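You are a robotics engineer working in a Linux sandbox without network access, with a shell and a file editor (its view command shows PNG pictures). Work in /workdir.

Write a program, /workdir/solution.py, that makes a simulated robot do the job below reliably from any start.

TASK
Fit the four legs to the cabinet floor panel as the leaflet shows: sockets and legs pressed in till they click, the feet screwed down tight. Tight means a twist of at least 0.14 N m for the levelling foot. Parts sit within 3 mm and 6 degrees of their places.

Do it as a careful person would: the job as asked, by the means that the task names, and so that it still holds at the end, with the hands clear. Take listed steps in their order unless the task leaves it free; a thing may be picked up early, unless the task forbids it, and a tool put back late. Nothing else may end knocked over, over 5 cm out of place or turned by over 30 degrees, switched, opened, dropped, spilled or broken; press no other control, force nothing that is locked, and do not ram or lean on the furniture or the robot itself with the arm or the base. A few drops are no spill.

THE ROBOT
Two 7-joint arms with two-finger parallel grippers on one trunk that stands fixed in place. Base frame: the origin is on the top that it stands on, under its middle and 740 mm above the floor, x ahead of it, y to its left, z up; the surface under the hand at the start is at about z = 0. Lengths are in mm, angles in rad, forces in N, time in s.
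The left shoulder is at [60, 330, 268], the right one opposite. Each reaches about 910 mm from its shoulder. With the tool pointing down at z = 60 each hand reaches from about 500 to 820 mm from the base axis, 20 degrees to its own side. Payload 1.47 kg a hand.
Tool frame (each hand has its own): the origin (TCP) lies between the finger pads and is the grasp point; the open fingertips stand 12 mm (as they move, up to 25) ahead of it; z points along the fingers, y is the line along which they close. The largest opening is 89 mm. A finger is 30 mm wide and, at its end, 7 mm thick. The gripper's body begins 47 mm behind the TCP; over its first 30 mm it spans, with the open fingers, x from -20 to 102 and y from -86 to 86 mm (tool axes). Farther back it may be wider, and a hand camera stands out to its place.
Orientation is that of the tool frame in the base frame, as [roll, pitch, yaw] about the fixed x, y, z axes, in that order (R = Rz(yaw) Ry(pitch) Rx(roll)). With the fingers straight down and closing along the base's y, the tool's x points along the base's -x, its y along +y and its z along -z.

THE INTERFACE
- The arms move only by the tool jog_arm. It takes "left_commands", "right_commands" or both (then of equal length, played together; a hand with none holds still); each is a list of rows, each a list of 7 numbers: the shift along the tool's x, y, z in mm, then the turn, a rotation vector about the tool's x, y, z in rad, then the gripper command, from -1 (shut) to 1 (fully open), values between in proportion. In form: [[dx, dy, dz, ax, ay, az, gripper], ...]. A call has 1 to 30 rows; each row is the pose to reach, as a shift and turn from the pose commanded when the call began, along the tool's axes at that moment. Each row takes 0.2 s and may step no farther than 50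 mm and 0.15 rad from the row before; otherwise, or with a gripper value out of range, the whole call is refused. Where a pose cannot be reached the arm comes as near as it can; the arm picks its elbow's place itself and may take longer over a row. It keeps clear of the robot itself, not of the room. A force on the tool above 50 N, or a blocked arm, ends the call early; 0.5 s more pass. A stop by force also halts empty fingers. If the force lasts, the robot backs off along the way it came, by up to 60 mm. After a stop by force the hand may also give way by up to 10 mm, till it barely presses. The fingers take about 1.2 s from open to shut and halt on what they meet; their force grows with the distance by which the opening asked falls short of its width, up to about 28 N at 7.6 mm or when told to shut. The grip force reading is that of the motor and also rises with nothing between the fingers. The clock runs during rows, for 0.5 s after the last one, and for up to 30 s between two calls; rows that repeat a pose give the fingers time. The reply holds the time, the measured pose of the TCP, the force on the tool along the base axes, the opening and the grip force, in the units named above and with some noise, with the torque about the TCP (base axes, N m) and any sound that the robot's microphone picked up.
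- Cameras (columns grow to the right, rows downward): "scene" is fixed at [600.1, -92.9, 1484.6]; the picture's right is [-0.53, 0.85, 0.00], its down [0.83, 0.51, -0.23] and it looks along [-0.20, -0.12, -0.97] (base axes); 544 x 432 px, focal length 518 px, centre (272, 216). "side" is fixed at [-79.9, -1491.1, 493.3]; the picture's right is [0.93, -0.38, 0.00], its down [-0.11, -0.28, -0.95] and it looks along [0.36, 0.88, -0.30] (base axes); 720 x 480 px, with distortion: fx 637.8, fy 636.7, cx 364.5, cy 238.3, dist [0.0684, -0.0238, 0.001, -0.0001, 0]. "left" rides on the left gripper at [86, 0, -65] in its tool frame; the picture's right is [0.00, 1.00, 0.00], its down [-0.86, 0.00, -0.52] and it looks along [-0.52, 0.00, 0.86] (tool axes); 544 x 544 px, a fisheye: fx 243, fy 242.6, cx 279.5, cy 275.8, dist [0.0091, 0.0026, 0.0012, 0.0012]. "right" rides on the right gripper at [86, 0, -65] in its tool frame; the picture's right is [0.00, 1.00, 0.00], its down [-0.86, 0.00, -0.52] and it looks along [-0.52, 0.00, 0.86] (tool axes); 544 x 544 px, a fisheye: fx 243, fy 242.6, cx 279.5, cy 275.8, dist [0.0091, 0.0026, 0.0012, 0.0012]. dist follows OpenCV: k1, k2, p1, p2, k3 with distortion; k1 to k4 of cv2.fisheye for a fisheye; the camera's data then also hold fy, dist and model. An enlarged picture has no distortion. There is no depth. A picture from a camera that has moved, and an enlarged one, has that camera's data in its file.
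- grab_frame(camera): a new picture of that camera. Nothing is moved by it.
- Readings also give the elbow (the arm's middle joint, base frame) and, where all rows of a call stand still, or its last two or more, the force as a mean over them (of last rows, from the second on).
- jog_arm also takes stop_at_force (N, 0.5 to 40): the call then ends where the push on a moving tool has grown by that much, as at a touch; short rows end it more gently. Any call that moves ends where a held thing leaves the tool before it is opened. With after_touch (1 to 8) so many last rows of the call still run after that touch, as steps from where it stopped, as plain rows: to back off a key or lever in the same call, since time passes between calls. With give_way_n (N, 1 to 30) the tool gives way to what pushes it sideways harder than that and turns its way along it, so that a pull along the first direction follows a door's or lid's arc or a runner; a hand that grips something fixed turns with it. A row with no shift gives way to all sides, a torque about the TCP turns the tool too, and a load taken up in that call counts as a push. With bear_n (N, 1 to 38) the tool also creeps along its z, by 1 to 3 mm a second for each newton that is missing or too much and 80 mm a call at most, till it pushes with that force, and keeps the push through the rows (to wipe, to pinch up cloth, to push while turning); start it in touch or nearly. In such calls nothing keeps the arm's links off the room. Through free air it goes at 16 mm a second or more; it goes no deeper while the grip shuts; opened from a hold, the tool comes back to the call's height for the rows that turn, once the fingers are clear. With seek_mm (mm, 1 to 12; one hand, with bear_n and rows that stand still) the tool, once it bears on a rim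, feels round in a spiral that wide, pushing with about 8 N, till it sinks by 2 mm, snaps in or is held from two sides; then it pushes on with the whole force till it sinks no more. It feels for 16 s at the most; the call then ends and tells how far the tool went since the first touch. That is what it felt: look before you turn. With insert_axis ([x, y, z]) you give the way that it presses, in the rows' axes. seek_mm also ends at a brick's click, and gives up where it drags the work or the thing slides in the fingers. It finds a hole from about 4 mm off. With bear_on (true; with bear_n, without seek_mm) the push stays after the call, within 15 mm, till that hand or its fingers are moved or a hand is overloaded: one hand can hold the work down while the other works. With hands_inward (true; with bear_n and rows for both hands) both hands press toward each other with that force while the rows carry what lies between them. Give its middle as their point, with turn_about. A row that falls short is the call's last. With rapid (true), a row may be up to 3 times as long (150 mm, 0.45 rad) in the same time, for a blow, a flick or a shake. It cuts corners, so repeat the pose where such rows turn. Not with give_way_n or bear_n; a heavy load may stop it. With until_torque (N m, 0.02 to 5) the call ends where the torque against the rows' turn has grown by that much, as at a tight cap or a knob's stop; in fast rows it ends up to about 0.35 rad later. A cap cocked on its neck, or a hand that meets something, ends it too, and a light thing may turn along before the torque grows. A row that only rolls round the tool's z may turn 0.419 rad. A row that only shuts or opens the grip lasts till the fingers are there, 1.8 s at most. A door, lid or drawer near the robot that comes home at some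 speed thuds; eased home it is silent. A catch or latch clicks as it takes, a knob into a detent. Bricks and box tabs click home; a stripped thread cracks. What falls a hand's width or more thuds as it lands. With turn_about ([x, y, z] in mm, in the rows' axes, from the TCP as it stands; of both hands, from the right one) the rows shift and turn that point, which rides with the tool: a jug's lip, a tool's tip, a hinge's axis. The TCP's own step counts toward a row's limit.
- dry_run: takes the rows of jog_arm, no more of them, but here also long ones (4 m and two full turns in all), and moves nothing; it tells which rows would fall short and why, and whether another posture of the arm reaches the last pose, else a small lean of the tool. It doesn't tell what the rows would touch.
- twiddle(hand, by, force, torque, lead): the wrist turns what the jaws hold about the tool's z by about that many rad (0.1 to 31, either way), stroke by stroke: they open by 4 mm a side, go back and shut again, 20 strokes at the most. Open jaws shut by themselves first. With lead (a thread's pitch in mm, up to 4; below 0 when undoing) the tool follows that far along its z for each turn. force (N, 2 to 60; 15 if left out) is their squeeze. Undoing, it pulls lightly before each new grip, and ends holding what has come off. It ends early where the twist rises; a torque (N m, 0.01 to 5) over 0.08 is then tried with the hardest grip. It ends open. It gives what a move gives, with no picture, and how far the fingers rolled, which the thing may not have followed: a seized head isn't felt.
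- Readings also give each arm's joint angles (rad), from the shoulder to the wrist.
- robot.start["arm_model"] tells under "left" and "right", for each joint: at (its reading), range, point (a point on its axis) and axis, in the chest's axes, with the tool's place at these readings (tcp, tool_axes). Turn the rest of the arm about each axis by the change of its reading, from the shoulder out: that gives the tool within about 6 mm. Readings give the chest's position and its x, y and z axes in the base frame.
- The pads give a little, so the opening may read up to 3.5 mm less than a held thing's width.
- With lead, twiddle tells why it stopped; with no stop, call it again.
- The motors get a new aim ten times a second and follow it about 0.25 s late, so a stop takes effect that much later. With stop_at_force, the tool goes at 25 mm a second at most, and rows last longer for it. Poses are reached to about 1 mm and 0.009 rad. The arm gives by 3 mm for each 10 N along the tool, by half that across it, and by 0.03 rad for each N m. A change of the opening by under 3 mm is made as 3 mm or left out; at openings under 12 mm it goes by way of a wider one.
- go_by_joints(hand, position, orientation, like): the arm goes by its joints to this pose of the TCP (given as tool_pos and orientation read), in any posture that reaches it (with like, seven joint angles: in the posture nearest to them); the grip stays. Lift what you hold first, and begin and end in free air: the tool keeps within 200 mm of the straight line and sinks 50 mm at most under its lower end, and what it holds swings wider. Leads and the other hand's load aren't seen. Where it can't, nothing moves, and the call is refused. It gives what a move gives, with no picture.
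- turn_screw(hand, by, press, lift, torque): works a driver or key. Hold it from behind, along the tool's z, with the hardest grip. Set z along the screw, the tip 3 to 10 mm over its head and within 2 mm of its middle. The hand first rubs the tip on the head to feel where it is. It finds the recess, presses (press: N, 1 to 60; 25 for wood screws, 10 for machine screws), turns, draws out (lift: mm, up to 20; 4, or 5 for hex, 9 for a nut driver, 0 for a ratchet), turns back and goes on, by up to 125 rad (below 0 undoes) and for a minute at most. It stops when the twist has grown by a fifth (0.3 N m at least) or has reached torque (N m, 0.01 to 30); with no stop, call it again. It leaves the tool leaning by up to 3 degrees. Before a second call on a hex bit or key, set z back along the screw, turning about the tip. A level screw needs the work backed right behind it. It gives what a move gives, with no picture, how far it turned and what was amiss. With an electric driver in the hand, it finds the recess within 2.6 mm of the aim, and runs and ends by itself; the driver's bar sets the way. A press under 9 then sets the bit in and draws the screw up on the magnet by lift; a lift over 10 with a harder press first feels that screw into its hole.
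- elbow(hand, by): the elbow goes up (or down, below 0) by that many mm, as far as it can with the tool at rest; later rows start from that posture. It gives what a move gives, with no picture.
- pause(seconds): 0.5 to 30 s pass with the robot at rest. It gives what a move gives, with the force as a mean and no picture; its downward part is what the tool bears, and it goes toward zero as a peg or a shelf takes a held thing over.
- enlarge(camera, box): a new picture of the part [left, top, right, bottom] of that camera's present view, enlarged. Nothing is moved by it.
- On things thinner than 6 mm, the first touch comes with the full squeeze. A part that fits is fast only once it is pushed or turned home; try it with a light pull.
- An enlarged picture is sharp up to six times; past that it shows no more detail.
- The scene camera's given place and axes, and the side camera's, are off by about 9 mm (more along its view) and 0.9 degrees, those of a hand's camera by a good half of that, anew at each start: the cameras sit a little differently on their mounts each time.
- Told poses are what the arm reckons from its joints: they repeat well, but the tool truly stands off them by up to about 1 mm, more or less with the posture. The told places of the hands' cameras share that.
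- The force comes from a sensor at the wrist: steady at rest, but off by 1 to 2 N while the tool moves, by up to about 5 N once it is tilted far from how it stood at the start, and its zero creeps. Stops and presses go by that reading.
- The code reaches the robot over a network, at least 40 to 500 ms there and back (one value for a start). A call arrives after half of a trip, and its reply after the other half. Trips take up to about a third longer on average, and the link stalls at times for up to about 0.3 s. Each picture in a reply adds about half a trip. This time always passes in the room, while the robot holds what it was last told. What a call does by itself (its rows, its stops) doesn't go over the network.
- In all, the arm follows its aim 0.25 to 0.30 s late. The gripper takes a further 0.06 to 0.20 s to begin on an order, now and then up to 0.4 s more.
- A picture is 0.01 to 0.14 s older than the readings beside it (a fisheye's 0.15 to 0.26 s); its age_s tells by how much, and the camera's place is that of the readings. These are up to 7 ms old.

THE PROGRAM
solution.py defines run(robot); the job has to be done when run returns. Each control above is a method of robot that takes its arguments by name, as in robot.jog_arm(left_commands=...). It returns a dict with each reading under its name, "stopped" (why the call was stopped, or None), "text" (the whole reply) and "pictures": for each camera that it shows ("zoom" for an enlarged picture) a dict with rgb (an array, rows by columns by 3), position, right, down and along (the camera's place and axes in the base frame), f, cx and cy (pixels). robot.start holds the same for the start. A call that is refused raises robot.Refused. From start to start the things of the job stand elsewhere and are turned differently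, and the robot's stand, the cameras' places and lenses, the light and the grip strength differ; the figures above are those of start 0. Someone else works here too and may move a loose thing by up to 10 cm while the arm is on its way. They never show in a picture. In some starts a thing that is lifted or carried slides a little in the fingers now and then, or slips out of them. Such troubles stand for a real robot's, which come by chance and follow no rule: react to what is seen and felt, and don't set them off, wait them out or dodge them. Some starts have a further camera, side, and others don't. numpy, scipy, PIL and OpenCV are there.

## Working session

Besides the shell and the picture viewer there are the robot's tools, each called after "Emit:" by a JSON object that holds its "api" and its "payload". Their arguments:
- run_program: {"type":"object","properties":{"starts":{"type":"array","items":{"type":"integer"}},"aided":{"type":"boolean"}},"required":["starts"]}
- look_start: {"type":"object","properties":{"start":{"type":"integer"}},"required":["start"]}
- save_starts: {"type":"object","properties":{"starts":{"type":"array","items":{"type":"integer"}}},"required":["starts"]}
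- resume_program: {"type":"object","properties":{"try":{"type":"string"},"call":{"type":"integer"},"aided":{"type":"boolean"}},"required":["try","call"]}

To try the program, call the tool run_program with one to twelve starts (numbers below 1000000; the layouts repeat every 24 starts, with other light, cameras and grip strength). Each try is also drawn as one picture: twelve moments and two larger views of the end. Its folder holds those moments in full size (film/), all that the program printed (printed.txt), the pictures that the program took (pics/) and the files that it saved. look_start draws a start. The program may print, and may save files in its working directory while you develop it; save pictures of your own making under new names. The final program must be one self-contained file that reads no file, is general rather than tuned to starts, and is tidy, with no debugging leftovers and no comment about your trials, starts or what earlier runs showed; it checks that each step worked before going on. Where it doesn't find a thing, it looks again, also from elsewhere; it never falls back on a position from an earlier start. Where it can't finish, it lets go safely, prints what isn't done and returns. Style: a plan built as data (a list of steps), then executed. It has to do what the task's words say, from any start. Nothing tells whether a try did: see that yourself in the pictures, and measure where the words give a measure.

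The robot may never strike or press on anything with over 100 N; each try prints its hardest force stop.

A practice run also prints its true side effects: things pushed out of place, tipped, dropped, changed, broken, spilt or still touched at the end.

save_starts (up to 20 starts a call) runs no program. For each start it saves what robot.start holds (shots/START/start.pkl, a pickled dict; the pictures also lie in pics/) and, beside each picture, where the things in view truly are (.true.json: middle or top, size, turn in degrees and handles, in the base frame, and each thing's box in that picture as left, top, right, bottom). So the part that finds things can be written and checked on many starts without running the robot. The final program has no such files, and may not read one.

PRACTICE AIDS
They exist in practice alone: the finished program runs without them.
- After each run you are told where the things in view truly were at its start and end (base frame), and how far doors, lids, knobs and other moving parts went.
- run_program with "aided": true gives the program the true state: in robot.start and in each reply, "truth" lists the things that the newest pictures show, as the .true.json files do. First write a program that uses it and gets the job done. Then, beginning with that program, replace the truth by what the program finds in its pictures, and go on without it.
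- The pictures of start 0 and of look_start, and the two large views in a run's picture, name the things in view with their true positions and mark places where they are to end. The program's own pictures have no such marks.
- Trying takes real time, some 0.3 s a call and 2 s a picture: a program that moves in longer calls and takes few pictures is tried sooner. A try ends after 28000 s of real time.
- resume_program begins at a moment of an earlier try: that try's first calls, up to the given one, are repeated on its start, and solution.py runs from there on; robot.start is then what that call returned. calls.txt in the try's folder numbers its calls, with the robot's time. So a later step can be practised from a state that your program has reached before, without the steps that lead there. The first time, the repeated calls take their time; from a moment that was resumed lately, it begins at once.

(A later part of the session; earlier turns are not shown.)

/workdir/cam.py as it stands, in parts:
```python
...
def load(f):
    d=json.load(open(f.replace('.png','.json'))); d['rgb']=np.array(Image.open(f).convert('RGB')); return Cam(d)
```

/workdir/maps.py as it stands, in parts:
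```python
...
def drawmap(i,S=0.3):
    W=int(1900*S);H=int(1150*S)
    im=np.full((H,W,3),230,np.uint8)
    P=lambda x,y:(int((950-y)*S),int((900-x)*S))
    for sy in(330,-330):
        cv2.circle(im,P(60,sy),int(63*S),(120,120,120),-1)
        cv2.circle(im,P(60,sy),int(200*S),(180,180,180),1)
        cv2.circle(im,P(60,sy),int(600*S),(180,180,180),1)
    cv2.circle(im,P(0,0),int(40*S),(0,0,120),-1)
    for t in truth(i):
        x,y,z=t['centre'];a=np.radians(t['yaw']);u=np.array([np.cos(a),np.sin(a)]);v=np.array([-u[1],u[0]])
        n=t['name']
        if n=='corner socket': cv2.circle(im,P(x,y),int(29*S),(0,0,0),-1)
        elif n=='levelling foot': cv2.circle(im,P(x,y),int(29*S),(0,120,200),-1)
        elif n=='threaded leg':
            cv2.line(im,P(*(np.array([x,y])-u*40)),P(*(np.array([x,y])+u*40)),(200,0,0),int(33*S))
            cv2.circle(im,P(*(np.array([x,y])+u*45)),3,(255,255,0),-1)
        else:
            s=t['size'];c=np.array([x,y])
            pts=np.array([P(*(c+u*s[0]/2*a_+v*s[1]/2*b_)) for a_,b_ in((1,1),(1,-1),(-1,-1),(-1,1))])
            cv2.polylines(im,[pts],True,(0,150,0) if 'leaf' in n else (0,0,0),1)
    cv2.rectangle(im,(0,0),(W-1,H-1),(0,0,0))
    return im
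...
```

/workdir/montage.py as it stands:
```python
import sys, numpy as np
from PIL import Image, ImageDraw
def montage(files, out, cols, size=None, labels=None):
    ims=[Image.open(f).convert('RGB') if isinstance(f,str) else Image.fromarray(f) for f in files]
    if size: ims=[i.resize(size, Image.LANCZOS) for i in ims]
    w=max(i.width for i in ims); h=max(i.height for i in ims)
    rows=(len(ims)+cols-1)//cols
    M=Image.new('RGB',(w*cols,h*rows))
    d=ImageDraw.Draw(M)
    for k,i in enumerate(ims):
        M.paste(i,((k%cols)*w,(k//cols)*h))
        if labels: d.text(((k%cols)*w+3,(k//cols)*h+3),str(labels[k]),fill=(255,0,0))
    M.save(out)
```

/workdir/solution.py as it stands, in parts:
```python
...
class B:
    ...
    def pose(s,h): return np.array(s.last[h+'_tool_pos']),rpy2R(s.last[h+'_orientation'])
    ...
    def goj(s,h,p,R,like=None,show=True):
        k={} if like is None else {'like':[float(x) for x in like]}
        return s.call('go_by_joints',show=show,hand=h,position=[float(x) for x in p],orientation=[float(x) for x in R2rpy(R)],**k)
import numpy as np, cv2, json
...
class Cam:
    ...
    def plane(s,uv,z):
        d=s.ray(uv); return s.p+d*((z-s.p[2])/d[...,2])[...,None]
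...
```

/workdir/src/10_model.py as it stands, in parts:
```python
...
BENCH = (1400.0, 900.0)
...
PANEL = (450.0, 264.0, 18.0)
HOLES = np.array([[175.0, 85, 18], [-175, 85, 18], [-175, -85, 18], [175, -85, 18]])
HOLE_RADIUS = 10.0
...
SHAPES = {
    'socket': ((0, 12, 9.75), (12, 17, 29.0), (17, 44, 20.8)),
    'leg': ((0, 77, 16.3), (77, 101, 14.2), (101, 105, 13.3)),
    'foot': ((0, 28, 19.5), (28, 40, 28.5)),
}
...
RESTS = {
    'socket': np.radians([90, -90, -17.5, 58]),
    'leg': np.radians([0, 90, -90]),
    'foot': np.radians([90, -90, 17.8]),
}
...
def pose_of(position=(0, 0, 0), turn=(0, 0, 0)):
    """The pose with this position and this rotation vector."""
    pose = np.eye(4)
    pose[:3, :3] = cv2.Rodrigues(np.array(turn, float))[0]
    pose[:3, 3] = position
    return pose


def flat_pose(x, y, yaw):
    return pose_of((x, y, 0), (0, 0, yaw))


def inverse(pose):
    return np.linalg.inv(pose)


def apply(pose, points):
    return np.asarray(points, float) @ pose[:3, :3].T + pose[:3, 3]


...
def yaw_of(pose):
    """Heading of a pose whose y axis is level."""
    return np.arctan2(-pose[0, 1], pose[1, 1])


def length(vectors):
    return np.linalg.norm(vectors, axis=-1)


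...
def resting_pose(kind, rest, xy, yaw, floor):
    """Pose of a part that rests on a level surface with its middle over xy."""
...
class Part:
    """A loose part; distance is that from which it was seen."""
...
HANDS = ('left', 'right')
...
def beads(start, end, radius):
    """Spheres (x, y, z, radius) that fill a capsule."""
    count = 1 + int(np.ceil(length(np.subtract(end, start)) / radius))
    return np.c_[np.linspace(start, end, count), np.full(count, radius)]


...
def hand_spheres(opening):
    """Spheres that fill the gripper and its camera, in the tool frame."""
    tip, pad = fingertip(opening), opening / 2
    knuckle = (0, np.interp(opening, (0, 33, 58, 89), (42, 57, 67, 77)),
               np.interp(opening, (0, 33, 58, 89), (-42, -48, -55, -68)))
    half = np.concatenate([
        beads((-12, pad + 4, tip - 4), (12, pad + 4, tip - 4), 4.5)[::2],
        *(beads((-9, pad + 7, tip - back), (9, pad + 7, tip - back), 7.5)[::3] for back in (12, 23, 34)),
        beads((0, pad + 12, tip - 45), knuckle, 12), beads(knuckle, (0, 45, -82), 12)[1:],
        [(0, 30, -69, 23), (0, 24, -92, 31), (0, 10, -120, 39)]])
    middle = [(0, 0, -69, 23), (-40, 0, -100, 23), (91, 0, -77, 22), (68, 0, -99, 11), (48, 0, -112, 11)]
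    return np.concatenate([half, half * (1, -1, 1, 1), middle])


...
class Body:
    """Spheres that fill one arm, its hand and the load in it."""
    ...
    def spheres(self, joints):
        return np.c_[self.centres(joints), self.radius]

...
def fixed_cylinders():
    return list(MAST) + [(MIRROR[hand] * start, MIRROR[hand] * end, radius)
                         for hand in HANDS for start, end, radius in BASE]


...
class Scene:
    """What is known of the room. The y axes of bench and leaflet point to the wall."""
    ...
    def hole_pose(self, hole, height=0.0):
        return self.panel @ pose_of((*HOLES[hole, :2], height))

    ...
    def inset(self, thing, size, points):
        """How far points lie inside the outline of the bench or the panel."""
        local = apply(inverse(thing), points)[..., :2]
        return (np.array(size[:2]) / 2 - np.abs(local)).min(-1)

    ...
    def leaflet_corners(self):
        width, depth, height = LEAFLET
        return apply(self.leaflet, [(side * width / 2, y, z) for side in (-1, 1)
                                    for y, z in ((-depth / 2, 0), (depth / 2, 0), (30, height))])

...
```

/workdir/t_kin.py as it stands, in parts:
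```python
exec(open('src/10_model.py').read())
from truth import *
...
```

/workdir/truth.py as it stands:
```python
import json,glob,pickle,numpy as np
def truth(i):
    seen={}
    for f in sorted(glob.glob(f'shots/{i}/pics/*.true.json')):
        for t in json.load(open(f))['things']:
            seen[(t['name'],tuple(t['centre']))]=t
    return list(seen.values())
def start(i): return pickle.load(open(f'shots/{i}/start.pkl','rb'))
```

```bash
cd /workdir && cat > src/20_vision.py <<'E'
# ------------------------------------------------------------------ pictures

RED, BLUE = 0, 2
WOOD_TINT = 0.33    # log(red / blue) of the bench top over that of white
CELL = 10.0
GRID = np.stack(np.meshgrid(np.arange(-700, 1400, CELL), np.arange(-1300, 1300, CELL), indexing='ij'), -1)
Outline = namedtuple('Outline', 'points normals channels')


def at_height(xy, height):
    return np.concatenate([xy, np.full(xy.shape[:-1] + (1,), height)], -1)


def disc(radius):
    return cv2.getStructuringElement(cv2.MORPH_ELLIPSE, (2 * radius + 1,) * 2)


def fill(mask, polygons, value=1):
    for polygon in polygons:
        cv2.fillConvexPoly(mask, np.round(np.clip(polygon, -4e3, 4e3) * 8).astype(np.int32), value, shift=3)
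    return mask


class View:
    """A picture with its camera, and the pixels in which the robot is not in the way."""

    def __init__(self, camera, picture, robot_spheres, mount=np.zeros(6)):
        self.camera = camera
        axes = np.array([picture['right'], picture['down'], picture['along']], float).T
        self.told = pose_of(picture['position'], Rotation.from_matrix(axes).as_rotvec())
        self.focal = np.array([picture['f'], picture.get('fy', picture['f'])])
        self.centre = np.array([picture['cx'], picture['cy']])
        self.fisheye = picture['dist'] if picture.get('model') == 'fisheye' else None
        self.rgb = cv2.GaussianBlur(np.asarray(picture['rgb'], np.float32), (0, 0), 0.8)
        self.size = self.rgb.shape[:2]
        self.robot_spheres = robot_spheres
        self.mount(mount)
        self.sort_colours()

    def mount(self, error):
        """Correct the told pose by the camera's mounting error, and mask the robot."""
        self.pose = self.told @ pose_of(error[:3], error[3:])
        self.to_camera = inverse(self.pose)
        clear = np.ones(self.size, np.uint8)
        if self.fisheye is not None:
            clear[:] = 0
            cv2.circle(clear, (self.size[1] // 2, self.size[0] // 2), self.size[0] // 2 - 9, 1, -1)
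        centres, radii = apply(self.to_camera, self.robot_spheres[:, :3]), self.robot_spheres[:, 3]
        distance = length(centres)
        radii = radii + 1.5 + 0.015 * distance
        shown = (distance > 1.2 * radii) & (centres[:, 2] > -0.3 * distance)
        centres, radii, distance = centres[shown], radii[shown], distance[shown]
        side = np.cross(centres, (0.6, 0.8, 0))
        side /= length(side)[:, None]
        ahead = centres / distance[:, None]
        turn = np.arange(12)[:, None, None] * np.pi / 6
        rims = ahead + np.tan(np.arcsin(radii / distance))[:, None] * (
            np.cos(turn) * side + np.sin(turn) * np.cross(ahead, side))
        fill(clear, self.image_of(rims).swapaxes(0, 1)[(rims[..., 2] > -0.7).all(0)], 0)
        self.clear = clear > 0

    def sort_colours(self):
        """Find the camera's colour cast, and with it the wood and the white."""
        smooth = cv2.blur(self.rgb, (3, 3))
        self.grey = smooth.mean(2)
        tint = np.log((smooth[..., RED] + 2) / (smooth[..., BLUE] + 2))
        counts, edges = np.histogram(tint[(self.grey > 60) & (self.grey < 245)], np.arange(-0.2, 0.8, 0.01))
        counts = np.sqrt(ndimage.gaussian_filter1d(counts.astype(float), 3))
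        apart = round(WOOD_TINT * 100)
        cast = edges[np.argmax(counts[:50] + counts[apart:apart + 50])]
        self.tint = tint - cast
        self.wood = (self.tint > WOOD_TINT / 2) & (self.tint < 0.75) & (self.grey > 25)
        wood = self.wood & self.clear
        self.level = np.median(self.grey[wood]) if wood.sum() > 2000 else 0.8 * np.percentile(self.grey, 80)
        self.wood &= self.grey > 0.3 * self.level
        self.white = (self.tint < WOOD_TINT / 2) & (self.grey > 0.7 * self.level)

    def bend(self, angle):
        return angle * np.polyval([*self.fisheye[::-1], 1], angle * angle)

    def image_of(self, points):
        """Pixels of points that are given in the camera's frame."""
        if self.fisheye is None:
            scale = 1 / np.maximum(points[..., 2], 1e-3)
        else:
            out = np.hypot(points[..., 0], points[..., 1]) + 1e-9
            scale = self.bend(np.arctan2(out, points[..., 2])) / out
        return points[..., :2] * scale[..., None] * self.focal + self.centre

    def project(self, points):
        return self.image_of(apply(self.to_camera, points))

    def ground(self, pixels, height):
        """Where the rays through pixels of a hand camera meet a level plane."""
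        flat = (np.asarray(pixels, float) - self.centre) / self.focal
        bent = angle = length(flat)[..., None] + 1e-9
        for _ in range(4):
            angle = angle * bent / self.bend(angle)
        rays = np.concatenate([flat * np.sin(angle) / bent, np.cos(angle)], -1) @ self.pose[:3, :3].T
        return self.pose[:3, 3] + rays * (height - self.pose[2, 3]) / np.minimum(rays[..., 2:], -1e-3)

    def sample(self, mask, pixels):
        """A mask's values at pixels; zero outside the picture."""
        column, row = np.moveaxis(np.round(np.clip(pixels, -1, 9999)).astype(int), -1, 0)
        inside = (column >= 0) & (column < self.size[1]) & (row >= 0) & (row < self.size[0])
        return mask[row * inside, column * inside] * inside

    def hull(self, corners):
        """The image of a convex solid, as a mask."""
        share = np.linspace(0, 1, 9)[:, None, None, None]
        points = apply(self.to_camera, corners[:, None] * share + corners * (1 - share)).reshape(-1, 3)
        pixels = self.image_of(points[points[:, 2] > 0]).astype(np.float32)
        return fill(np.zeros(self.size, np.uint8), [cv2.convexHull(pixels)[:, 0]] if len(pixels) else []) > 0

    def hide(self, mask):
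        self.clear = self.clear & ~mask

    def edges(self, pixels, outline, span):
        """For each pixel, the way along its normal to a bright-to-dark edge, and whether there is one."""
        ways = np.arange(-span - 1, span + 1.01, 0.5)
        probes = (pixels[:, None] + ways[:, None] * outline.normals[:, None]).astype(np.float32)
        rows = np.arange(len(pixels))
        values = cv2.remap(self.rgb, probes, None, cv2.INTER_LINEAR)[rows, :, outline.channels]
        fall = values[:, :-2] - values[:, 2:]
        weight = 1 - 0.4 * (ways[1:-1] / span) ** 2
        # The panel's own edge is the one that begins in its white top.
        white = values[:, np.maximum(np.arange(fall.shape[1]) - 2, 0)] / (values.max(1, keepdims=True) + 1)
        weight = weight * np.where(outline.channels[:, None] == BLUE, white ** 3, 1)
        best = np.argmax((fall * weight)[:, 2:-2], 1) + 2
        best += np.argmax([fall[rows, best + k] for k in (-1, 0, 1)], 0) - 1
        before, peak, after = (fall[rows, best + k] for k in (-1, 0, 1))
        way = ways[best + 1] + 0.25 * (after - before) / np.maximum(2 * peak - before - after, 1e-3)
        found = (peak >= np.maximum(before, after)) & (peak > 2 + 0.03 * values[rows, best])
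        return way, found & self.sample(self.clear, pixels + way[:, None] * outline.normals)


# ------------------------------------------------- outlines and their fitting

@lru_cache(maxsize=None)
def rims_of(shape):
    turn = np.arange(32) * np.pi / 16
    return np.array([[(radius * np.cos(a), radius * np.sin(a), z) for z in (low, high) for a in turn]
                     for low, high, radius in shape])


def silhouette(view, shape, relative):
    """Convex polygons that make up a part's image; relative is its pose in the camera."""
    pixels = view.image_of(apply(relative, rims_of(shape))).astype(np.float32)
    return [cv2.convexHull(rims)[:, 0] for rims in pixels]


def part_outline(view, shape, relative):
    """Points of a part that lie on the border of its image."""
    rims = rims_of(shape)
    pixels = view.image_of(apply(relative, rims))
    hulls = []
    for points, image in zip(rims, pixels):
        order = cv2.convexHull(image.astype(np.float32), returnPoints=False)[:, 0]
        sides = image[np.roll(order, -1)] - image[order]
        inward = sides[:, ::-1] * (-1, 1) / (length(sides)[:, None] + 1e-9)
        spans = points[np.roll(order, -1)] - points[order]
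        counts = np.ceil(length(spans) / 4.5).astype(int)
        which = np.repeat(np.arange(len(order)), counts)
        share = np.concatenate([(np.arange(count) + 0.5) / count for count in counts])
        hulls.append((points[order][which] + share[:, None] * spans[which], inward[which],
                      image[order][which] + share[:, None] * sides[which], inward, (inward * image[order]).sum(1)))
    points, normals = [], []
    for hull in hulls:
        outer = np.ones(len(hull[0]), bool)
        for other in hulls:
            if other is not hull:
                outer &= (hull[2] @ other[3].T - other[4]).min(1) < -0.2
        points.append(hull[0][outer])
        normals.append(hull[1][outer])
    points = np.concatenate(points)
    return Outline(points, np.concatenate(normals), np.full(len(points), RED))


def panel_outline(view, scene, relative):
    """The panel's edges, its empty holes and the borders of the parts fitted to it."""
    half = np.array(PANEL[:2]) / 2
    points, along = [], []
    for axis, side in itertools.product((0, 1), (1, -1)):
        for way in np.arange(4 - half[1 - axis], half[1 - axis] - 3, 6):
            points.append(np.append(np.roll((side * half[axis], way), axis), PANEL[2]))
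            along.append(np.append(np.roll((side, 0), axis), 0))
    ring = np.array([(np.cos(a), np.sin(a), 0) for a in np.arange(24) * np.pi / 12])
    outlines = []
    for hole, place in enumerate(HOLES):
        if scene.fitted[hole]:
            foot = pose_of((*place[:2], 0))
            stack = part_outline(view, scene.stack(hole), relative @ foot)
            outlines.append(stack._replace(points=apply(foot, stack.points)))
        else:
            points += list(place + HOLE_RADIUS * ring)
            along += list(-ring)
    points, outward = np.array(points), np.array(along)
    pixels = view.image_of(apply(relative, points))
    tangents = view.image_of(apply(relative, points + np.cross(UP, outward))) - pixels
    normals = tangents[:, ::-1] * (-1, 1) / (length(tangents)[:, None] + 1e-9)
    outlines.append(Outline(points, normals, np.full(len(points), BLUE)))
    return Outline(*(np.concatenate(column) for column in zip(*outlines)))


def match_edges(view, outline, relative, span):
    """Outline points with the edge found for each, and the number of points in plain view."""
    pixels = view.image_of(apply(relative, outline.points))
    shown = view.sample(view.clear, pixels)
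    outline, pixels = Outline(*(column[shown] for column in outline)), pixels[shown]
    if not shown.any():
        return outline.points, outline.normals, np.zeros(0), 0
    way, found = view.edges(pixels, outline, span)
    targets = (pixels * outline.normals).sum(1) + way
    return outline.points[found], outline.normals[found], targets[found], shown.sum()


def fit_edges(views, outline_of, relative_of, spread, spans):
    """Fit a model to the edges in views.

    relative_of(view, values) is the model's pose in a camera; the values start
    at zero and may stray by spread. Returns them, the share of the visible
    outline that then lies on an edge, and the number of such points.
    """
    spread = np.asarray(spread, float)
    values = np.zeros(len(spread))
    for span in spans:
        matches = []
        for view in views:
            relative = relative_of(view, values)
            matches.append(match_edges(view, outline_of(view, relative), relative, span))

        def misses(trial):
            return np.concatenate([
                (view.image_of(apply(relative_of(view, trial), points)) * normals).sum(1) - targets
                for view, (points, normals, targets, _) in zip(views, matches)])

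        miss = misses(values)
        slopes = np.array([misses(values + step) - miss for step in np.diag(spread * 1e-3)]).T * 1e3
        change = np.zeros(len(spread))
        for scale in np.geomspace(span / 2, max(span / 8, 0.5), 6):
            weights = 1 / (1 + ((miss + slopes @ change) / scale) ** 2) ** 2 / 2
            change = -np.linalg.solve((slopes.T * weights) @ slopes + np.eye(len(spread)),
                                      (slopes.T * weights) @ miss + values / spread)
        values = values + change * spread
    hits = int((np.abs(misses(values)) < 0.9).sum())
    return values, hits / max(sum(match[3] for match in matches), 1), hits


# ----------------------------------------------- the bench, leaflet and panel

def overhead(views, colour, height):
    """For each cell of the grid: how many views show the colour there, and how many another."""
    having, lacking = np.zeros((2,) + GRID.shape[:2], np.float32)
    for view in views:
        points = at_height(GRID, height)
        pixels = view.project(points)
        steep = length(GRID - view.pose[:2, 3]) < 2.6 * (view.pose[2, 3] - height)
        shown, has = view.sample(view.clear, pixels) & steep, view.sample(getattr(view, colour), pixels)
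        having += shown & has
        lacking += shown & ~has
    return having, lacking


def box(x, y, width, depth):
    """A rectangle with soft edges."""
    return np.clip(np.minimum(width / 2 - np.abs(x), depth / 2 - np.abs(y)) / CELL + 0.5, 0, 1)


def best_place(layers, reach, yaws, allowed=True):
    """The score and level pose at which patterns, as functions of x and y, best match their maps."""
    offsets = np.arange(-reach, reach + 1, CELL)
    dx, dy = np.meshgrid(offsets, offsets, indexing='ij')

    def match(yaw):
        x, y = dx * np.cos(yaw) + dy * np.sin(yaw), dy * np.cos(yaw) - dx * np.sin(yaw)
        score = sum(cv2.filter2D(layer.astype(np.float32), -1, pattern(x, y).astype(np.float32),
                                 borderType=cv2.BORDER_CONSTANT) for layer, pattern in layers)
        score = np.where(allowed, score, -np.inf)
        return score.max(), yaw, tuple(GRID.reshape(-1, 2)[np.argmax(score)])

    yaw = max(map(match, yaws))[1]
    score, yaw, xy = max(map(match, yaw + np.radians([-2, -1, 0, 1, 2])))
    return score, flat_pose(*xy, yaw)


def find_bench(views):
    wood, other = overhead(views, 'wood', 0)
    share = (wood - other) / (wood + other + 0.5)
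    inside = np.where(wood > 0, np.maximum(share, 0), 0.3 * share)
    return best_place([(inside, lambda x, y: box(x, y, *BENCH)),
                       (-share, lambda x, y: box(x, y, BENCH[0] + 200, BENCH[1] + 200) - box(x, y, *BENCH))],
                      950, np.radians(np.arange(0, 180, 4)), length(GRID) < 800)[1]


def find_panel(views, allowed):
    """The likeliest place of a white rectangle of the panel's size."""
    white, other = overhead(views, 'white', PANEL[2])
    share = (white - other) / (white + other + 0.5)
    width, depth = PANEL[:2]
    return best_place([(share, lambda x, y: 3 * box(x, y, width, depth) - 2 * box(x, y, width + 60, depth + 60))],
                      300, np.radians(np.arange(0, 180, 4)), allowed)[1]


def find_leaflet(views, scene):
    """The leaflet hides the wood under it and stands by the wall; returns it and the bench facing that wall."""
    wood, other = overhead(views, 'wood', 0)
    points = at_height(GRID, 0)
    free = (scene.inset(scene.bench, BENCH, points) > 10) & (scene.inset(scene.panel, PANEL, points) < -10)
    hidden = free * (other - 3 * wood) / (other + 3 * wood + 0.3)
    width, depth = LEAFLET[:2]
    options = []
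    for half_turn in (0, np.pi):
        bench = scene.bench @ flat_pose(0, 0, half_turn)
        from_wall = BENCH[1] / 2 - apply(inverse(bench), points)[..., 1]
        score, leaflet = best_place(
            [(hidden, lambda x, y: 2 * box(x, y + depth / 4, width, depth / 2)
              - box(x, y + depth / 4 + 20, width + 80, depth / 2 + 40))],
            300, yaw_of(bench) + np.radians(np.arange(-20, 21, 4)), (from_wall > 50) & (from_wall < 300))
        options.append((score, leaflet, bench))
    return max(options, key=lambda option: option[0])[1:]


def refine_panel(view, scene, panel, spans):
    """The panel's pose from its edges in one view, with the support for it."""
    values, support, hits = fit_edges(
        [view], lambda view, relative: panel_outline(view, scene, relative),
        lambda view, values: view.to_camera @ panel @ flat_pose(*values), (10, 10, 0.05), spans)
    return panel @ flat_pose(*values), support, hits


def calibrate(views, scene):
    """One hand camera's mounting error and the panel's pose, from several views of it."""
    values, support, hits = fit_edges(
        views, lambda view, relative: panel_outline(view, scene, relative),
        lambda view, values: inverse(view.told @ pose_of(values[:3], values[3:6]))
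        @ scene.panel @ flat_pose(*values[6:]),
        (6, 6, 10, 0.01, 0.01, 0.01, 15, 15, 0.05), (14, 9, 5, 3, 2, 2))
    return values[:6], scene.panel @ flat_pose(*values[6:]), support, hits


E
cat > build.py <<'E'
import glob,sys
def source(dev=False):
    s=''.join(open(f).read() for f in sorted(glob.glob('/workdir/src/[0-8]*.py')))
    if dev: s+='\n\n'+open('/workdir/src/90_dev.py').read()
    return s
if __name__=='__main__':
    open('/workdir/solution.py','w').write(source('dev' in sys.argv))
E
cat > t_world.py <<'E'
from build import source
exec(source())
from truth import *
from montage import montage
import time,pickle,sys
def spheres_of(s):
    return np.concatenate([Body(h,s[h+'_gripper_width']).spheres(np.array(s[h+'_joint angles'])) for h in HANDS]+[beads(*c) for c in fixed_cylinders() if c[1][2]>20])
ims=[];W={}
for i in range(40):
    s=start(i);T=truth(i);t=time.time()
    V=[View(c,s['pictures'][c],spheres_of(s)) for c in('left','right','scene')]
    sc=Scene();sc.bench=find_bench(V)
    sc.panel=find_panel(V,sc.inset(sc.bench,BENCH,at_height(GRID,0))>100)
    sc.leaflet,sc.bench=find_leaflet(V,sc)
    out=''
    for n,p,off in(('panel',sc.panel,0),('leaflet',sc.leaflet,0)):
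        tr=[x for x in T if n in x['name']]
        if tr: out+=f" {n} {np.round(p[:2,3]-tr[0]['centre'][:2])} {(np.degrees(yaw_of(p))-tr[0]['yaw']+90)%180-90:.1f}"
    print(i,out,'bench',sc.bench[:2,3],round(np.degrees(yaw_of(sc.bench))),'%.1f'%(time.time()-t))
    W[i]=(sc.bench,sc.leaflet,sc.panel)
    if i in(2,12,22,15):
        for v in V:
            im=v.rgb.copy();im[~v.clear]=im[~v.clear]*.5+(100,0,0);im[v.wood&v.clear]*=(.7,1,.7);ims.append(im.astype(np.uint8))
pickle.dump(W,open('worlds.pkl','wb'))
montage(ims,'m1.png',3,(544,480))
E
python3 t_world.py
```

```text
0  panel [0. 1.] 0.0 leaflet [-682.  377.] -20.0 bench [ 370. -260.] 91 0.7
1  panel [ 4. 10.] 0.0 leaflet [-8.  3.] -1.0 bench [330. 300.] -91 0.7
2  panel [0. 0.] 0.0 leaflet [ 6. -1.] -0.0 bench [330. 310.] -91 0.7
3  panel [-6.  3.] 1.0 bench [ 380. -260.] -91 0.7
4  panel [-3. -4.] 0.0 leaflet [-2. -8.] -0.0 bench [380. 150.] -90 0.7
5  panel [-6. -2.] -1.0 leaflet [  3. -12.] -2.0 bench [390. 100.] -91 0.7
6  panel [7. 6.] 1.0 leaflet [ 0. -1.] -0.0 bench [330. 310.] -91 0.7
7  panel [-3.  2.] 1.0 leaflet [27. -1.] -0.0 bench [380. 260.] -89 0.7
8  panel [-10.  10.] 0.0 leaflet [-11.   4.] 1.0 bench [370. 250.] -89 0.6
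9  panel [-10.   0.] 0.0 leaflet [ 5. 18.] 3.0 bench [ 390. -240.] -90 0.6
10  panel [  0. -10.] 0.0 leaflet [ 4. -4.] 1.0 bench [370. 250.] -91 0.7
11  panel [ 4. -1.] -1.0 leaflet [ 13. -15.] -2.0 bench [390.  50.] -90 0.7
12  panel [-19.  -1.] 1.0 leaflet [-10.   4.] 0.0 bench [ 440. -200.] -45 0.7
13  panel [-1.  4.] -1.0 leaflet [9. 2.] 2.0 bench [450. 210.] -135 0.7
14  panel [ 1. 14.] 0.0 leaflet [ 9. -1.] -1.0 bench [380.  70.] -91 0.7
15  panel [-1. -3.] 0.0 leaflet [ 1. 10.] 0.0 bench [ 460. -190.] -46 0.7
16  panel [-6.  9.] 1.0 leaflet [ 6. 13.] 3.0 bench [ 380. -250.] -91 0.7
17  panel [4. 5.] 0.0 leaflet [ 8. 11.] 3.0 bench [380. 110.] -90 0.6
18  panel [-10.   0.] 0.0 leaflet [-8. -1.] -0.0 bench [370.  50.] -90 0.6
19  panel [1. 2.] -1.0 leaflet [ 5. -3.] -0.0 bench [360. 140.] -89 0.6
20  panel [ 1. -4.] 1.0 leaflet [ 7. -6.] 2.0 bench [450. 190.] -135 0.6
21  panel [-1. 15.] 1.0 bench [ 380. -250.] -89 0.6
22  panel [1. 7.] 0.0 leaflet [16. -6.] 0.0 bench [420. -20.] 179 0.7
23  panel [6. 3.] 1.0 leaflet [16.  6.] 3.0 bench [ 390. -250.] -90 0.7
24  panel [0. 1.] -1.0 leaflet [ 8. -3.] -1.0 bench [ 390. -260.] -90 0.7
25  panel [-6. 20.] 0.0 leaflet [ 2. -7.] -0.0 bench [330. 300.] -90 0.7
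26  panel [0. 0.] 0.0 leaflet [6. 9.] -0.0 bench [330. 310.] -90 0.6
27  panel [4. 3.] 1.0 leaflet [13. 10.] -0.0 bench [ 390. -240.] -91 0.7
28  panel [-3. -4.] 0.0 leaflet [-2. -8.] -0.0 bench [380. 150.] -90 0.6
29  panel [-6. -2.] -1.0 leaflet [  3. -12.] -1.0 bench [370. 100.] -91 0.6
30  panel [-3. 16.] 0.0 leaflet [ 0. -1.] -0.0 bench [310. 310.] -91 0.6
31  panel [7. 1.] -1.0 leaflet [17. -1.] 1.0 bench [380. 260.] -90 0.6
32  panel [10.  0.] -1.0 leaflet [  9. -15.] -4.0 bench [400. 260.] -89 0.7
33  panel [0. 0.] 1.0 leaflet [-5.  8.] 1.0 bench [ 360. -240.] -90 0.7
34  panel [0. 0.] -1.0 leaflet [4. 6.] 1.0 bench [380. 250.] -89 0.7
35  panel [ 4. -1.] 0.0 leaflet [13.  5.] 1.0 bench [400.  40.] -89 0.7
36  panel [ 1. -1.] -1.0 leaflet [ 50. -26.] -3.0 bench [ 460. -200.] -46 0.7
37  panel [-1. -6.] -1.0 leaflet [-1. -8.] -1.0 bench [450. 200.] -135 0.7
38  panel [ 1. -6.] 1.0 leaflet [ -1. -11.] -0.0 bench [390.  40.] -89 0.7
39  panel [-1. -3.] 0.0 leaflet [1. 0.] 0.0 bench [ 440. -200.] -44 0.7
```

View /workdir/m1.png

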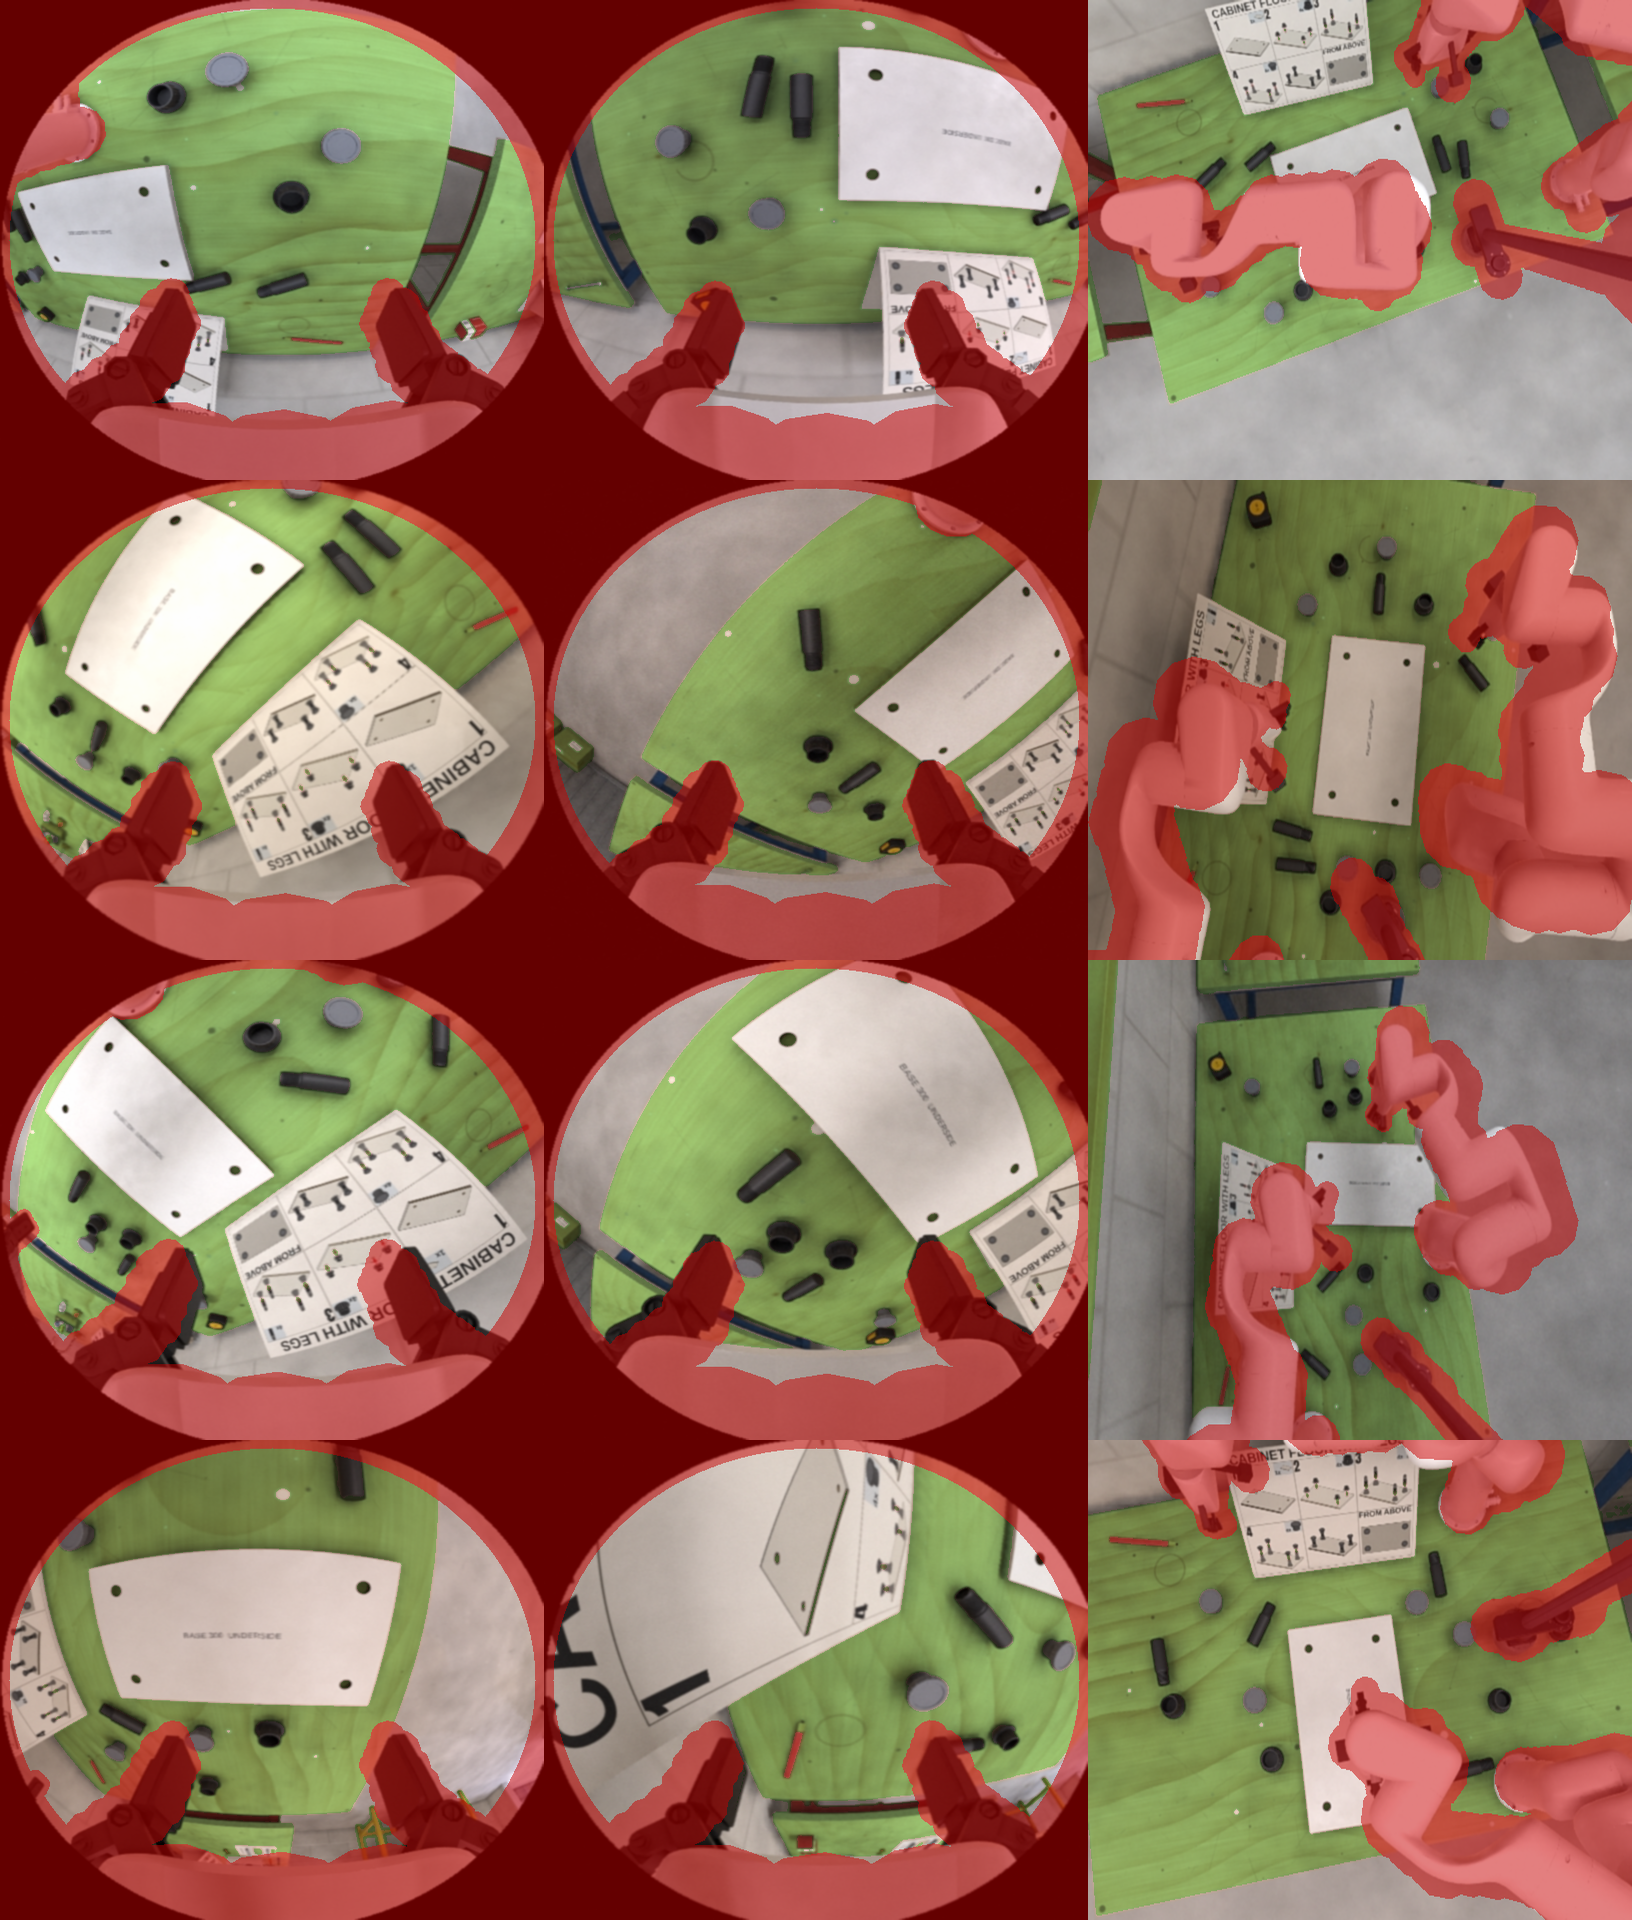

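```bash
cd /workdir && python3 - <<'E'
s=open('src/10_model.py').read()
s=s.replace("""        [(0, 30, -69, 23), (0, 24, -92, 31), (0, 10, -120, 39)]])
    middle = [(0, 0, -69, 23), (-40""","""        [(x, y, -60, 16) for x in (-10, 10) for y in (12, 36)], [(0, 24, -90, 32), (0, 10, -120, 39)]])
    middle = [(-40""")
open('src/10_model.py','w').write(s)
E
cat > src/30_parts.py <<'E'
# ----------------------------------------------------------- the loose parts

SIGHT = 680.0       # parts are looked for up to this far from a hand camera
Fit = namedtuple('Fit', 'score area part')


class PartFinder:
    """Explains the patches of one hand-camera view that are neither wood nor panel."""

    def __init__(self, view, scene):
        self.view, self.scene = view, scene
        pixels = np.stack(np.meshgrid(*(np.arange(0.5, size, 2) for size in view.size[::-1])), -1)
        self.places = cv2.resize(view.ground(pixels, PANEL[2]).astype(np.float32), view.size[::-1])
        on_panel = scene.inset(scene.panel, PANEL, self.places) > 3
        on_bench = scene.inset(scene.bench, BENCH, self.places) > 0
        self.range = length(self.places - view.pose[:3, 3])
        dark = view.grey < 0.42 * view.level
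        bluish = (view.tint < -0.085) & (view.grey < 1.05 * view.level)
        neutral = (view.tint < WOOD_TINT / 2) & (view.grey < 1.1 * view.level)
        patch = np.where(on_panel, dark | bluish, neutral | (view.grey < 0.25 * view.level))
        corners = np.array(list(itertools.product(*((-size / 2 - 3, size / 2 + 3) for size in PANEL[:2]), (0, PANEL[2]))))
        panel_side = view.hull(apply(scene.panel, corners)) & ~on_panel
        doubtful = (panel_side | ~on_bench) & ~(bluish & on_bench) & (view.grey > 0.25 * view.level)
        self.known = view.clear & ~doubtful & (self.range < SIGHT + 150)
        self.patch = cv2.morphologyEx((patch & self.known).astype(np.uint8), cv2.MORPH_OPEN, disc(1)) > 0
        self.yellow = (view.tint > 1.0) & (view.rgb[..., 1] > 0.6 * view.rgb[..., RED]) & self.known & on_bench
        self.yellow &= view.rgb[..., RED] > 0.7 * view.level
        for hole in range(len(HOLES)):
            self.explain(scene.stack(hole) or ((PANEL[2] - 1, PANEL[2], HOLE_RADIUS + 2),), scene.hole_pose(hole))

    def cover(self, shape, pose):
        return fill(np.zeros(self.view.size, np.uint8), silhouette(self.view, shape, self.view.to_camera @ pose))

    def explain(self, shape, pose):
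        self.known &= cv2.dilate(self.cover(shape, pose), disc(2)) == 0

    def shares(self, part):
        """How much of a part's image is in plain view, how much of that is patch, and how much around it."""
        cover = self.cover(part.shape, part.pose)
        x, y, width, height = cv2.boundingRect(cover)
        margin = max(2, min(width, height) // 7)
        window = np.s_[max(y - 2 * margin, 0):y + height + 2 * margin, max(x - 2 * margin, 0):x + width + 2 * margin]
        cover, known, patch = cover[window], self.known[window], self.patch[window]
        inside = (cover > 0) & known
        around = (cv2.dilate(cover, disc(margin + 1)) > cv2.dilate(cover, disc(1))) & known
        if inside.sum() < 40:
            return 0, 0, 1, inside, window
        whole = cv2.contourArea(cv2.convexHull(np.concatenate(
            silhouette(self.view, part.shape, self.view.to_camera @ part.pose))))
        return inside.sum() / whole, patch[inside].mean(), patch[around].sum() / (around.sum() + 1), inside, window

    def refine(self, kind, rest, xy, yaw):
        """Fit one guess to the edges and judge it."""
        view, shape = self.view, SHAPES[kind]
        floor = self.scene.floor((*xy, 0))
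        start = resting_pose(kind, rest, (0, 0), yaw, floor)
        distance = length((*xy, floor) - view.pose[:3, 3])
        scale = view.focal[0] / distance
        values, support, hits = fit_edges(
            [view], lambda view, relative: part_outline(view, shape, relative),
            lambda view, values: view.to_camera @ flat_pose(*(xy + values[:2]), values[2]) @ start,
            (8, 8, 0.3 if abs(start[2, 2]) < 0.99 else 1e-6), (round(2 + 5 * scale), round(2 + 2 * scale), 2))
        part = Part(kind, rest, flat_pose(*(xy + values[:2]), values[2]) @ start, distance)
        shown, filled, spill, inside, window = self.shares(part)
        if shown < 0.45 or filled < 0.75 or hits < 12 or self.yellow[window][inside].mean() > 0.01:
            return Fit(0, 0, part)
        brightness = np.percentile(view.grey[window][inside], 75) / view.level
        wrong_colour = max(0.5 - brightness, 0) if kind == 'foot' else max(brightness - 0.5, 0)
        part.distance = distance / min(shown + 0.2, 1)
        return Fit(support * filled ** 2 - 0.5 * spill - 3 * wrong_colour - 0.06 * (rest > 0), inside.sum(), part)

    def guesses(self, seed, rests):
        """For each kind of rest, the place and heading near a pixel that best cover the patch."""
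        view = self.view
        reach = int(min(115 * view.focal[0] / self.range[seed[1], seed[0]], 220)) + 4
        zoom = min(36 / reach, 1)
        size = round(2 * reach * zoom)
        warp = np.array([[zoom, 0, (reach - seed[0]) * zoom], [0, zoom, (reach - seed[1]) * zoom]])
        evidence = cv2.warpAffine(self.known * (2 * self.patch.astype(np.float32) - 1), warp, (size, size))
        floor = self.scene.floor(self.places[seed[1], seed[0]])
        found = []
        for kind, rest in rests:
            options = []
            standing = abs(np.sin(RESTS[kind][rest])) > 0.99
            for yaw in [0] if standing else np.arange(16) * np.pi / 8:
                middle = Part(kind, rest, resting_pose(kind, rest, (0, 0), yaw, floor)).middle
                pose = resting_pose(kind, rest, view.ground(seed, middle[2])[:2], yaw, floor)
                polygons = [(polygon - seed + reach) * zoom
                            for polygon in silhouette(view, SHAPES[kind], view.to_camera @ pose)]
                cover = fill(np.zeros((size, size), np.uint8), polygons)
                x, y, width, height = cv2.boundingRect(cover)
                if min(width, height) < 2:
                    continue
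                cover = cover[y:y + height, x:x + width].astype(np.float32)
                gain = cv2.matchTemplate(evidence, cover, cv2.TM_CCORR)
                # The seed has to stay inside the part.
                rows, columns = size // 2 - np.array(np.nonzero(cover))
                valid = (rows >= 0) & (columns >= 0) & (rows < gain.shape[0]) & (columns < gain.shape[1])
                if valid.any():
                    rows, columns = rows[valid], columns[valid]
                    best = np.argmax(gain[rows, columns])
                    pixel = seed + np.array([columns[best] - x, rows[best] - y]) / zoom
                    options.append((gain[rows[best], columns[best]], yaw, view.ground(pixel, middle[2])[:2]))
            if options:
                gain, yaw, xy = max(options, key=lambda option: option[0])
                found += [(gain, kind, rest, xy, yaw + flip) for flip in ([0] if standing else [0, np.pi])]
        most = max((guess[0] for guess in found), default=0)
        return [guess[1:] for guess in found if guess[0] > 0.5 * most]

    def identify(self, seed):
        fits = [self.refine(*guess) for guess in self.guesses(seed, [(kind, 0) for kind in RESTS])]
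        if max((fit.score for fit in fits), default=0) < 0.75:
            unusual = [(kind, rest) for kind in RESTS for rest in range(1, len(RESTS[kind]))]
            fits += [self.refine(*guess) for guess in self.guesses(seed, unusual)]
        largest = max((fit.area for fit in fits), default=0)
        fits = [fit for fit in fits if fit.score > 0.3]
        return max(fits, key=lambda fit: fit.score + 0.3 * fit.area / largest).part if fits else None

    def search(self, sight):
        """The parts in view, and the places of patches that no part explains."""
        parts, doubts = [], []
        tried = self.range > sight
        for _ in range(20):
            thickness = cv2.distanceTransform((self.patch & self.known).astype(np.uint8), cv2.DIST_L2, 3)
            thickness *= (thickness > 2.5) * ~tried * self.range / self.view.focal[0]
            seed = np.array(cv2.minMaxLoc(thickness)[3])
            if thickness.max() < 10:
                break
            part = self.identify(seed)
            if part:
                parts.append(part)
                self.explain(part.shape, part.pose)
            else:
                doubts.append(self.places[seed[1], seed[0]])
                tried |= length(self.places - doubts[-1]) < 35
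        return parts, doubts

    def is_gone(self, part):
        shown, filled = self.shares(part)[:2]
        return shown > 0.5 and filled < 0.4

    def clutter(self):
        """Places of the black and yellow things that are no part of the job."""
        count, _, stats, centres = cv2.connectedComponentsWithStats(self.yellow.astype(np.uint8))
        return [self.view.ground(centres[i], 45)[:2] for i in range(1, count) if stats[i, cv2.CC_STAT_AREA] > 15]


E
cat > t_parts.py <<'E'
from build import source
exec(source())
from truth import *
from montage import montage
import time,pickle,sys
def spheres_of(s):
    return np.concatenate([Body(h,s[h+'_gripper_width']).spheres(np.array(s[h+'_joint angles'])) for h in HANDS]+[beads(*c) for c in fixed_cylinders() if c[1][2]>20])
W=pickle.load(open('worlds.pkl','rb'))
KIND={'corner socket':'socket','threaded leg':'leg','levelling foot':'foot'}
COL={'socket':(255,255,0),'leg':(255,0,0),'foot':(0,255,255)}
def draw(v,F,parts,doubts):
    im=v.rgb.copy();im[~F.known]*=.6;im[F.patch&F.known]+=(60,0,60);im=np.clip(im,0,255).astype(np.uint8)
    for p in parts:
        rel=v.to_camera@p.pose
        for u in v.image_of(apply(rel,part_outline(v,p.shape,rel).points)): cv2.circle(im,tuple(np.round(u).astype(int)),0,COL[p.kind])
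        cv2.putText(im,p.kind[0]+str(p.rest),tuple(v.project(apply(p.pose,(0,0,p.shape[-1][1]))).astype(int)),0,.4,COL[p.kind])
    for d in doubts: cv2.circle(im,tuple(v.project(d).astype(int)),5,(0,255,0))
    return im
if __name__=='__main__':
  ims=[];stat=[]
  for i in map(int,sys.argv[1:]):
    s=start(i);T=truth(i)
    for c in HANDS:
        t=time.time()
        v=View(c,s['pictures'][c],spheres_of(s));sc=Scene();sc.bench,sc.leaflet,sc.panel=W[i if i else 24]
        v.hide(v.hull(sc.leaflet_corners()))
        e,pan,sup,hits=calibrate([v],sc);sc.panel=pan;v.mount(e);v.hide(v.hull(sc.leaflet_corners()))
        t1=time.time()
        F=PartFinder(v,sc);parts,doubts=F.search(SIGHT)
        out=''
        for p in parts:
            tr=min((x for x in T if x['name'] in KIND),key=lambda x:length(p.middle[:2]-x['centre'][:2]))
            d=length(p.middle[:2]-tr['centre'][:2]);dy=(np.degrees(yaw_of(p.pose))-tr['yaw']+180)%360-180 if p.kind=='leg' else 0
            bad=KIND[tr['name']]!=p.kind or p.rest or d>25 or abs(dy)>12
            if bad: out+=f" !{p.kind}{p.rest}/{KIND[tr['name']]} d{d:.0f} y{dy:.0f} r{p.distance:.0f}"
        print(i,c,'sup %.2f %d'%(sup,hits),len(parts),'doubts',len(doubts),'cl',len(F.clutter()),'%.1f %.1f'%(t1-t,time.time()-t1),out)
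        ims.append(draw(v,F,parts,doubts))
  montage(ims[:12],'m1.png',4)
E
OMP_NUM_THREADS=1 python3 t_parts.py 2 5 10 12 15 18
```

```text
2 left sup 1.00 325 4 doubts 4 cl 0 0.1 0.5 
2 right sup 0.97 247 5 doubts 3 cl 0 0.1 0.5  !socket3/socket d6 y0 r470
5 left sup 0.97 264 4 doubts 12 cl 0 0.1 1.2  !leg0/leg d3 y-176 r427
5 right sup 0.95 314 5 doubts 5 cl 0 0.1 0.6 
10 left sup 0.99 328 6 doubts 7 cl 0 0.1 0.9 
10 right sup 0.98 233 1 doubts 6 cl 2 0.0 0.5 
12 left sup 0.96 301 2 doubts 8 cl 0 0.1 0.7  !leg0/leg d10 y-166 r820
12 right sup 0.99 263 1 doubts 9 cl 0 0.0 0.7 
15 left sup 0.97 317 3 doubts 9 cl 0 0.1 0.9 
15 right sup 0.96 263 3 doubts 6 cl 2 0.0 0.7 
18 left sup 0.95 306 4 doubts 10 cl 0 0.1 0.9 
18 right sup 0.90 224 4 doubts 6 cl 1 0.1 0.7  !socket3/socket d2 y0 r420
```

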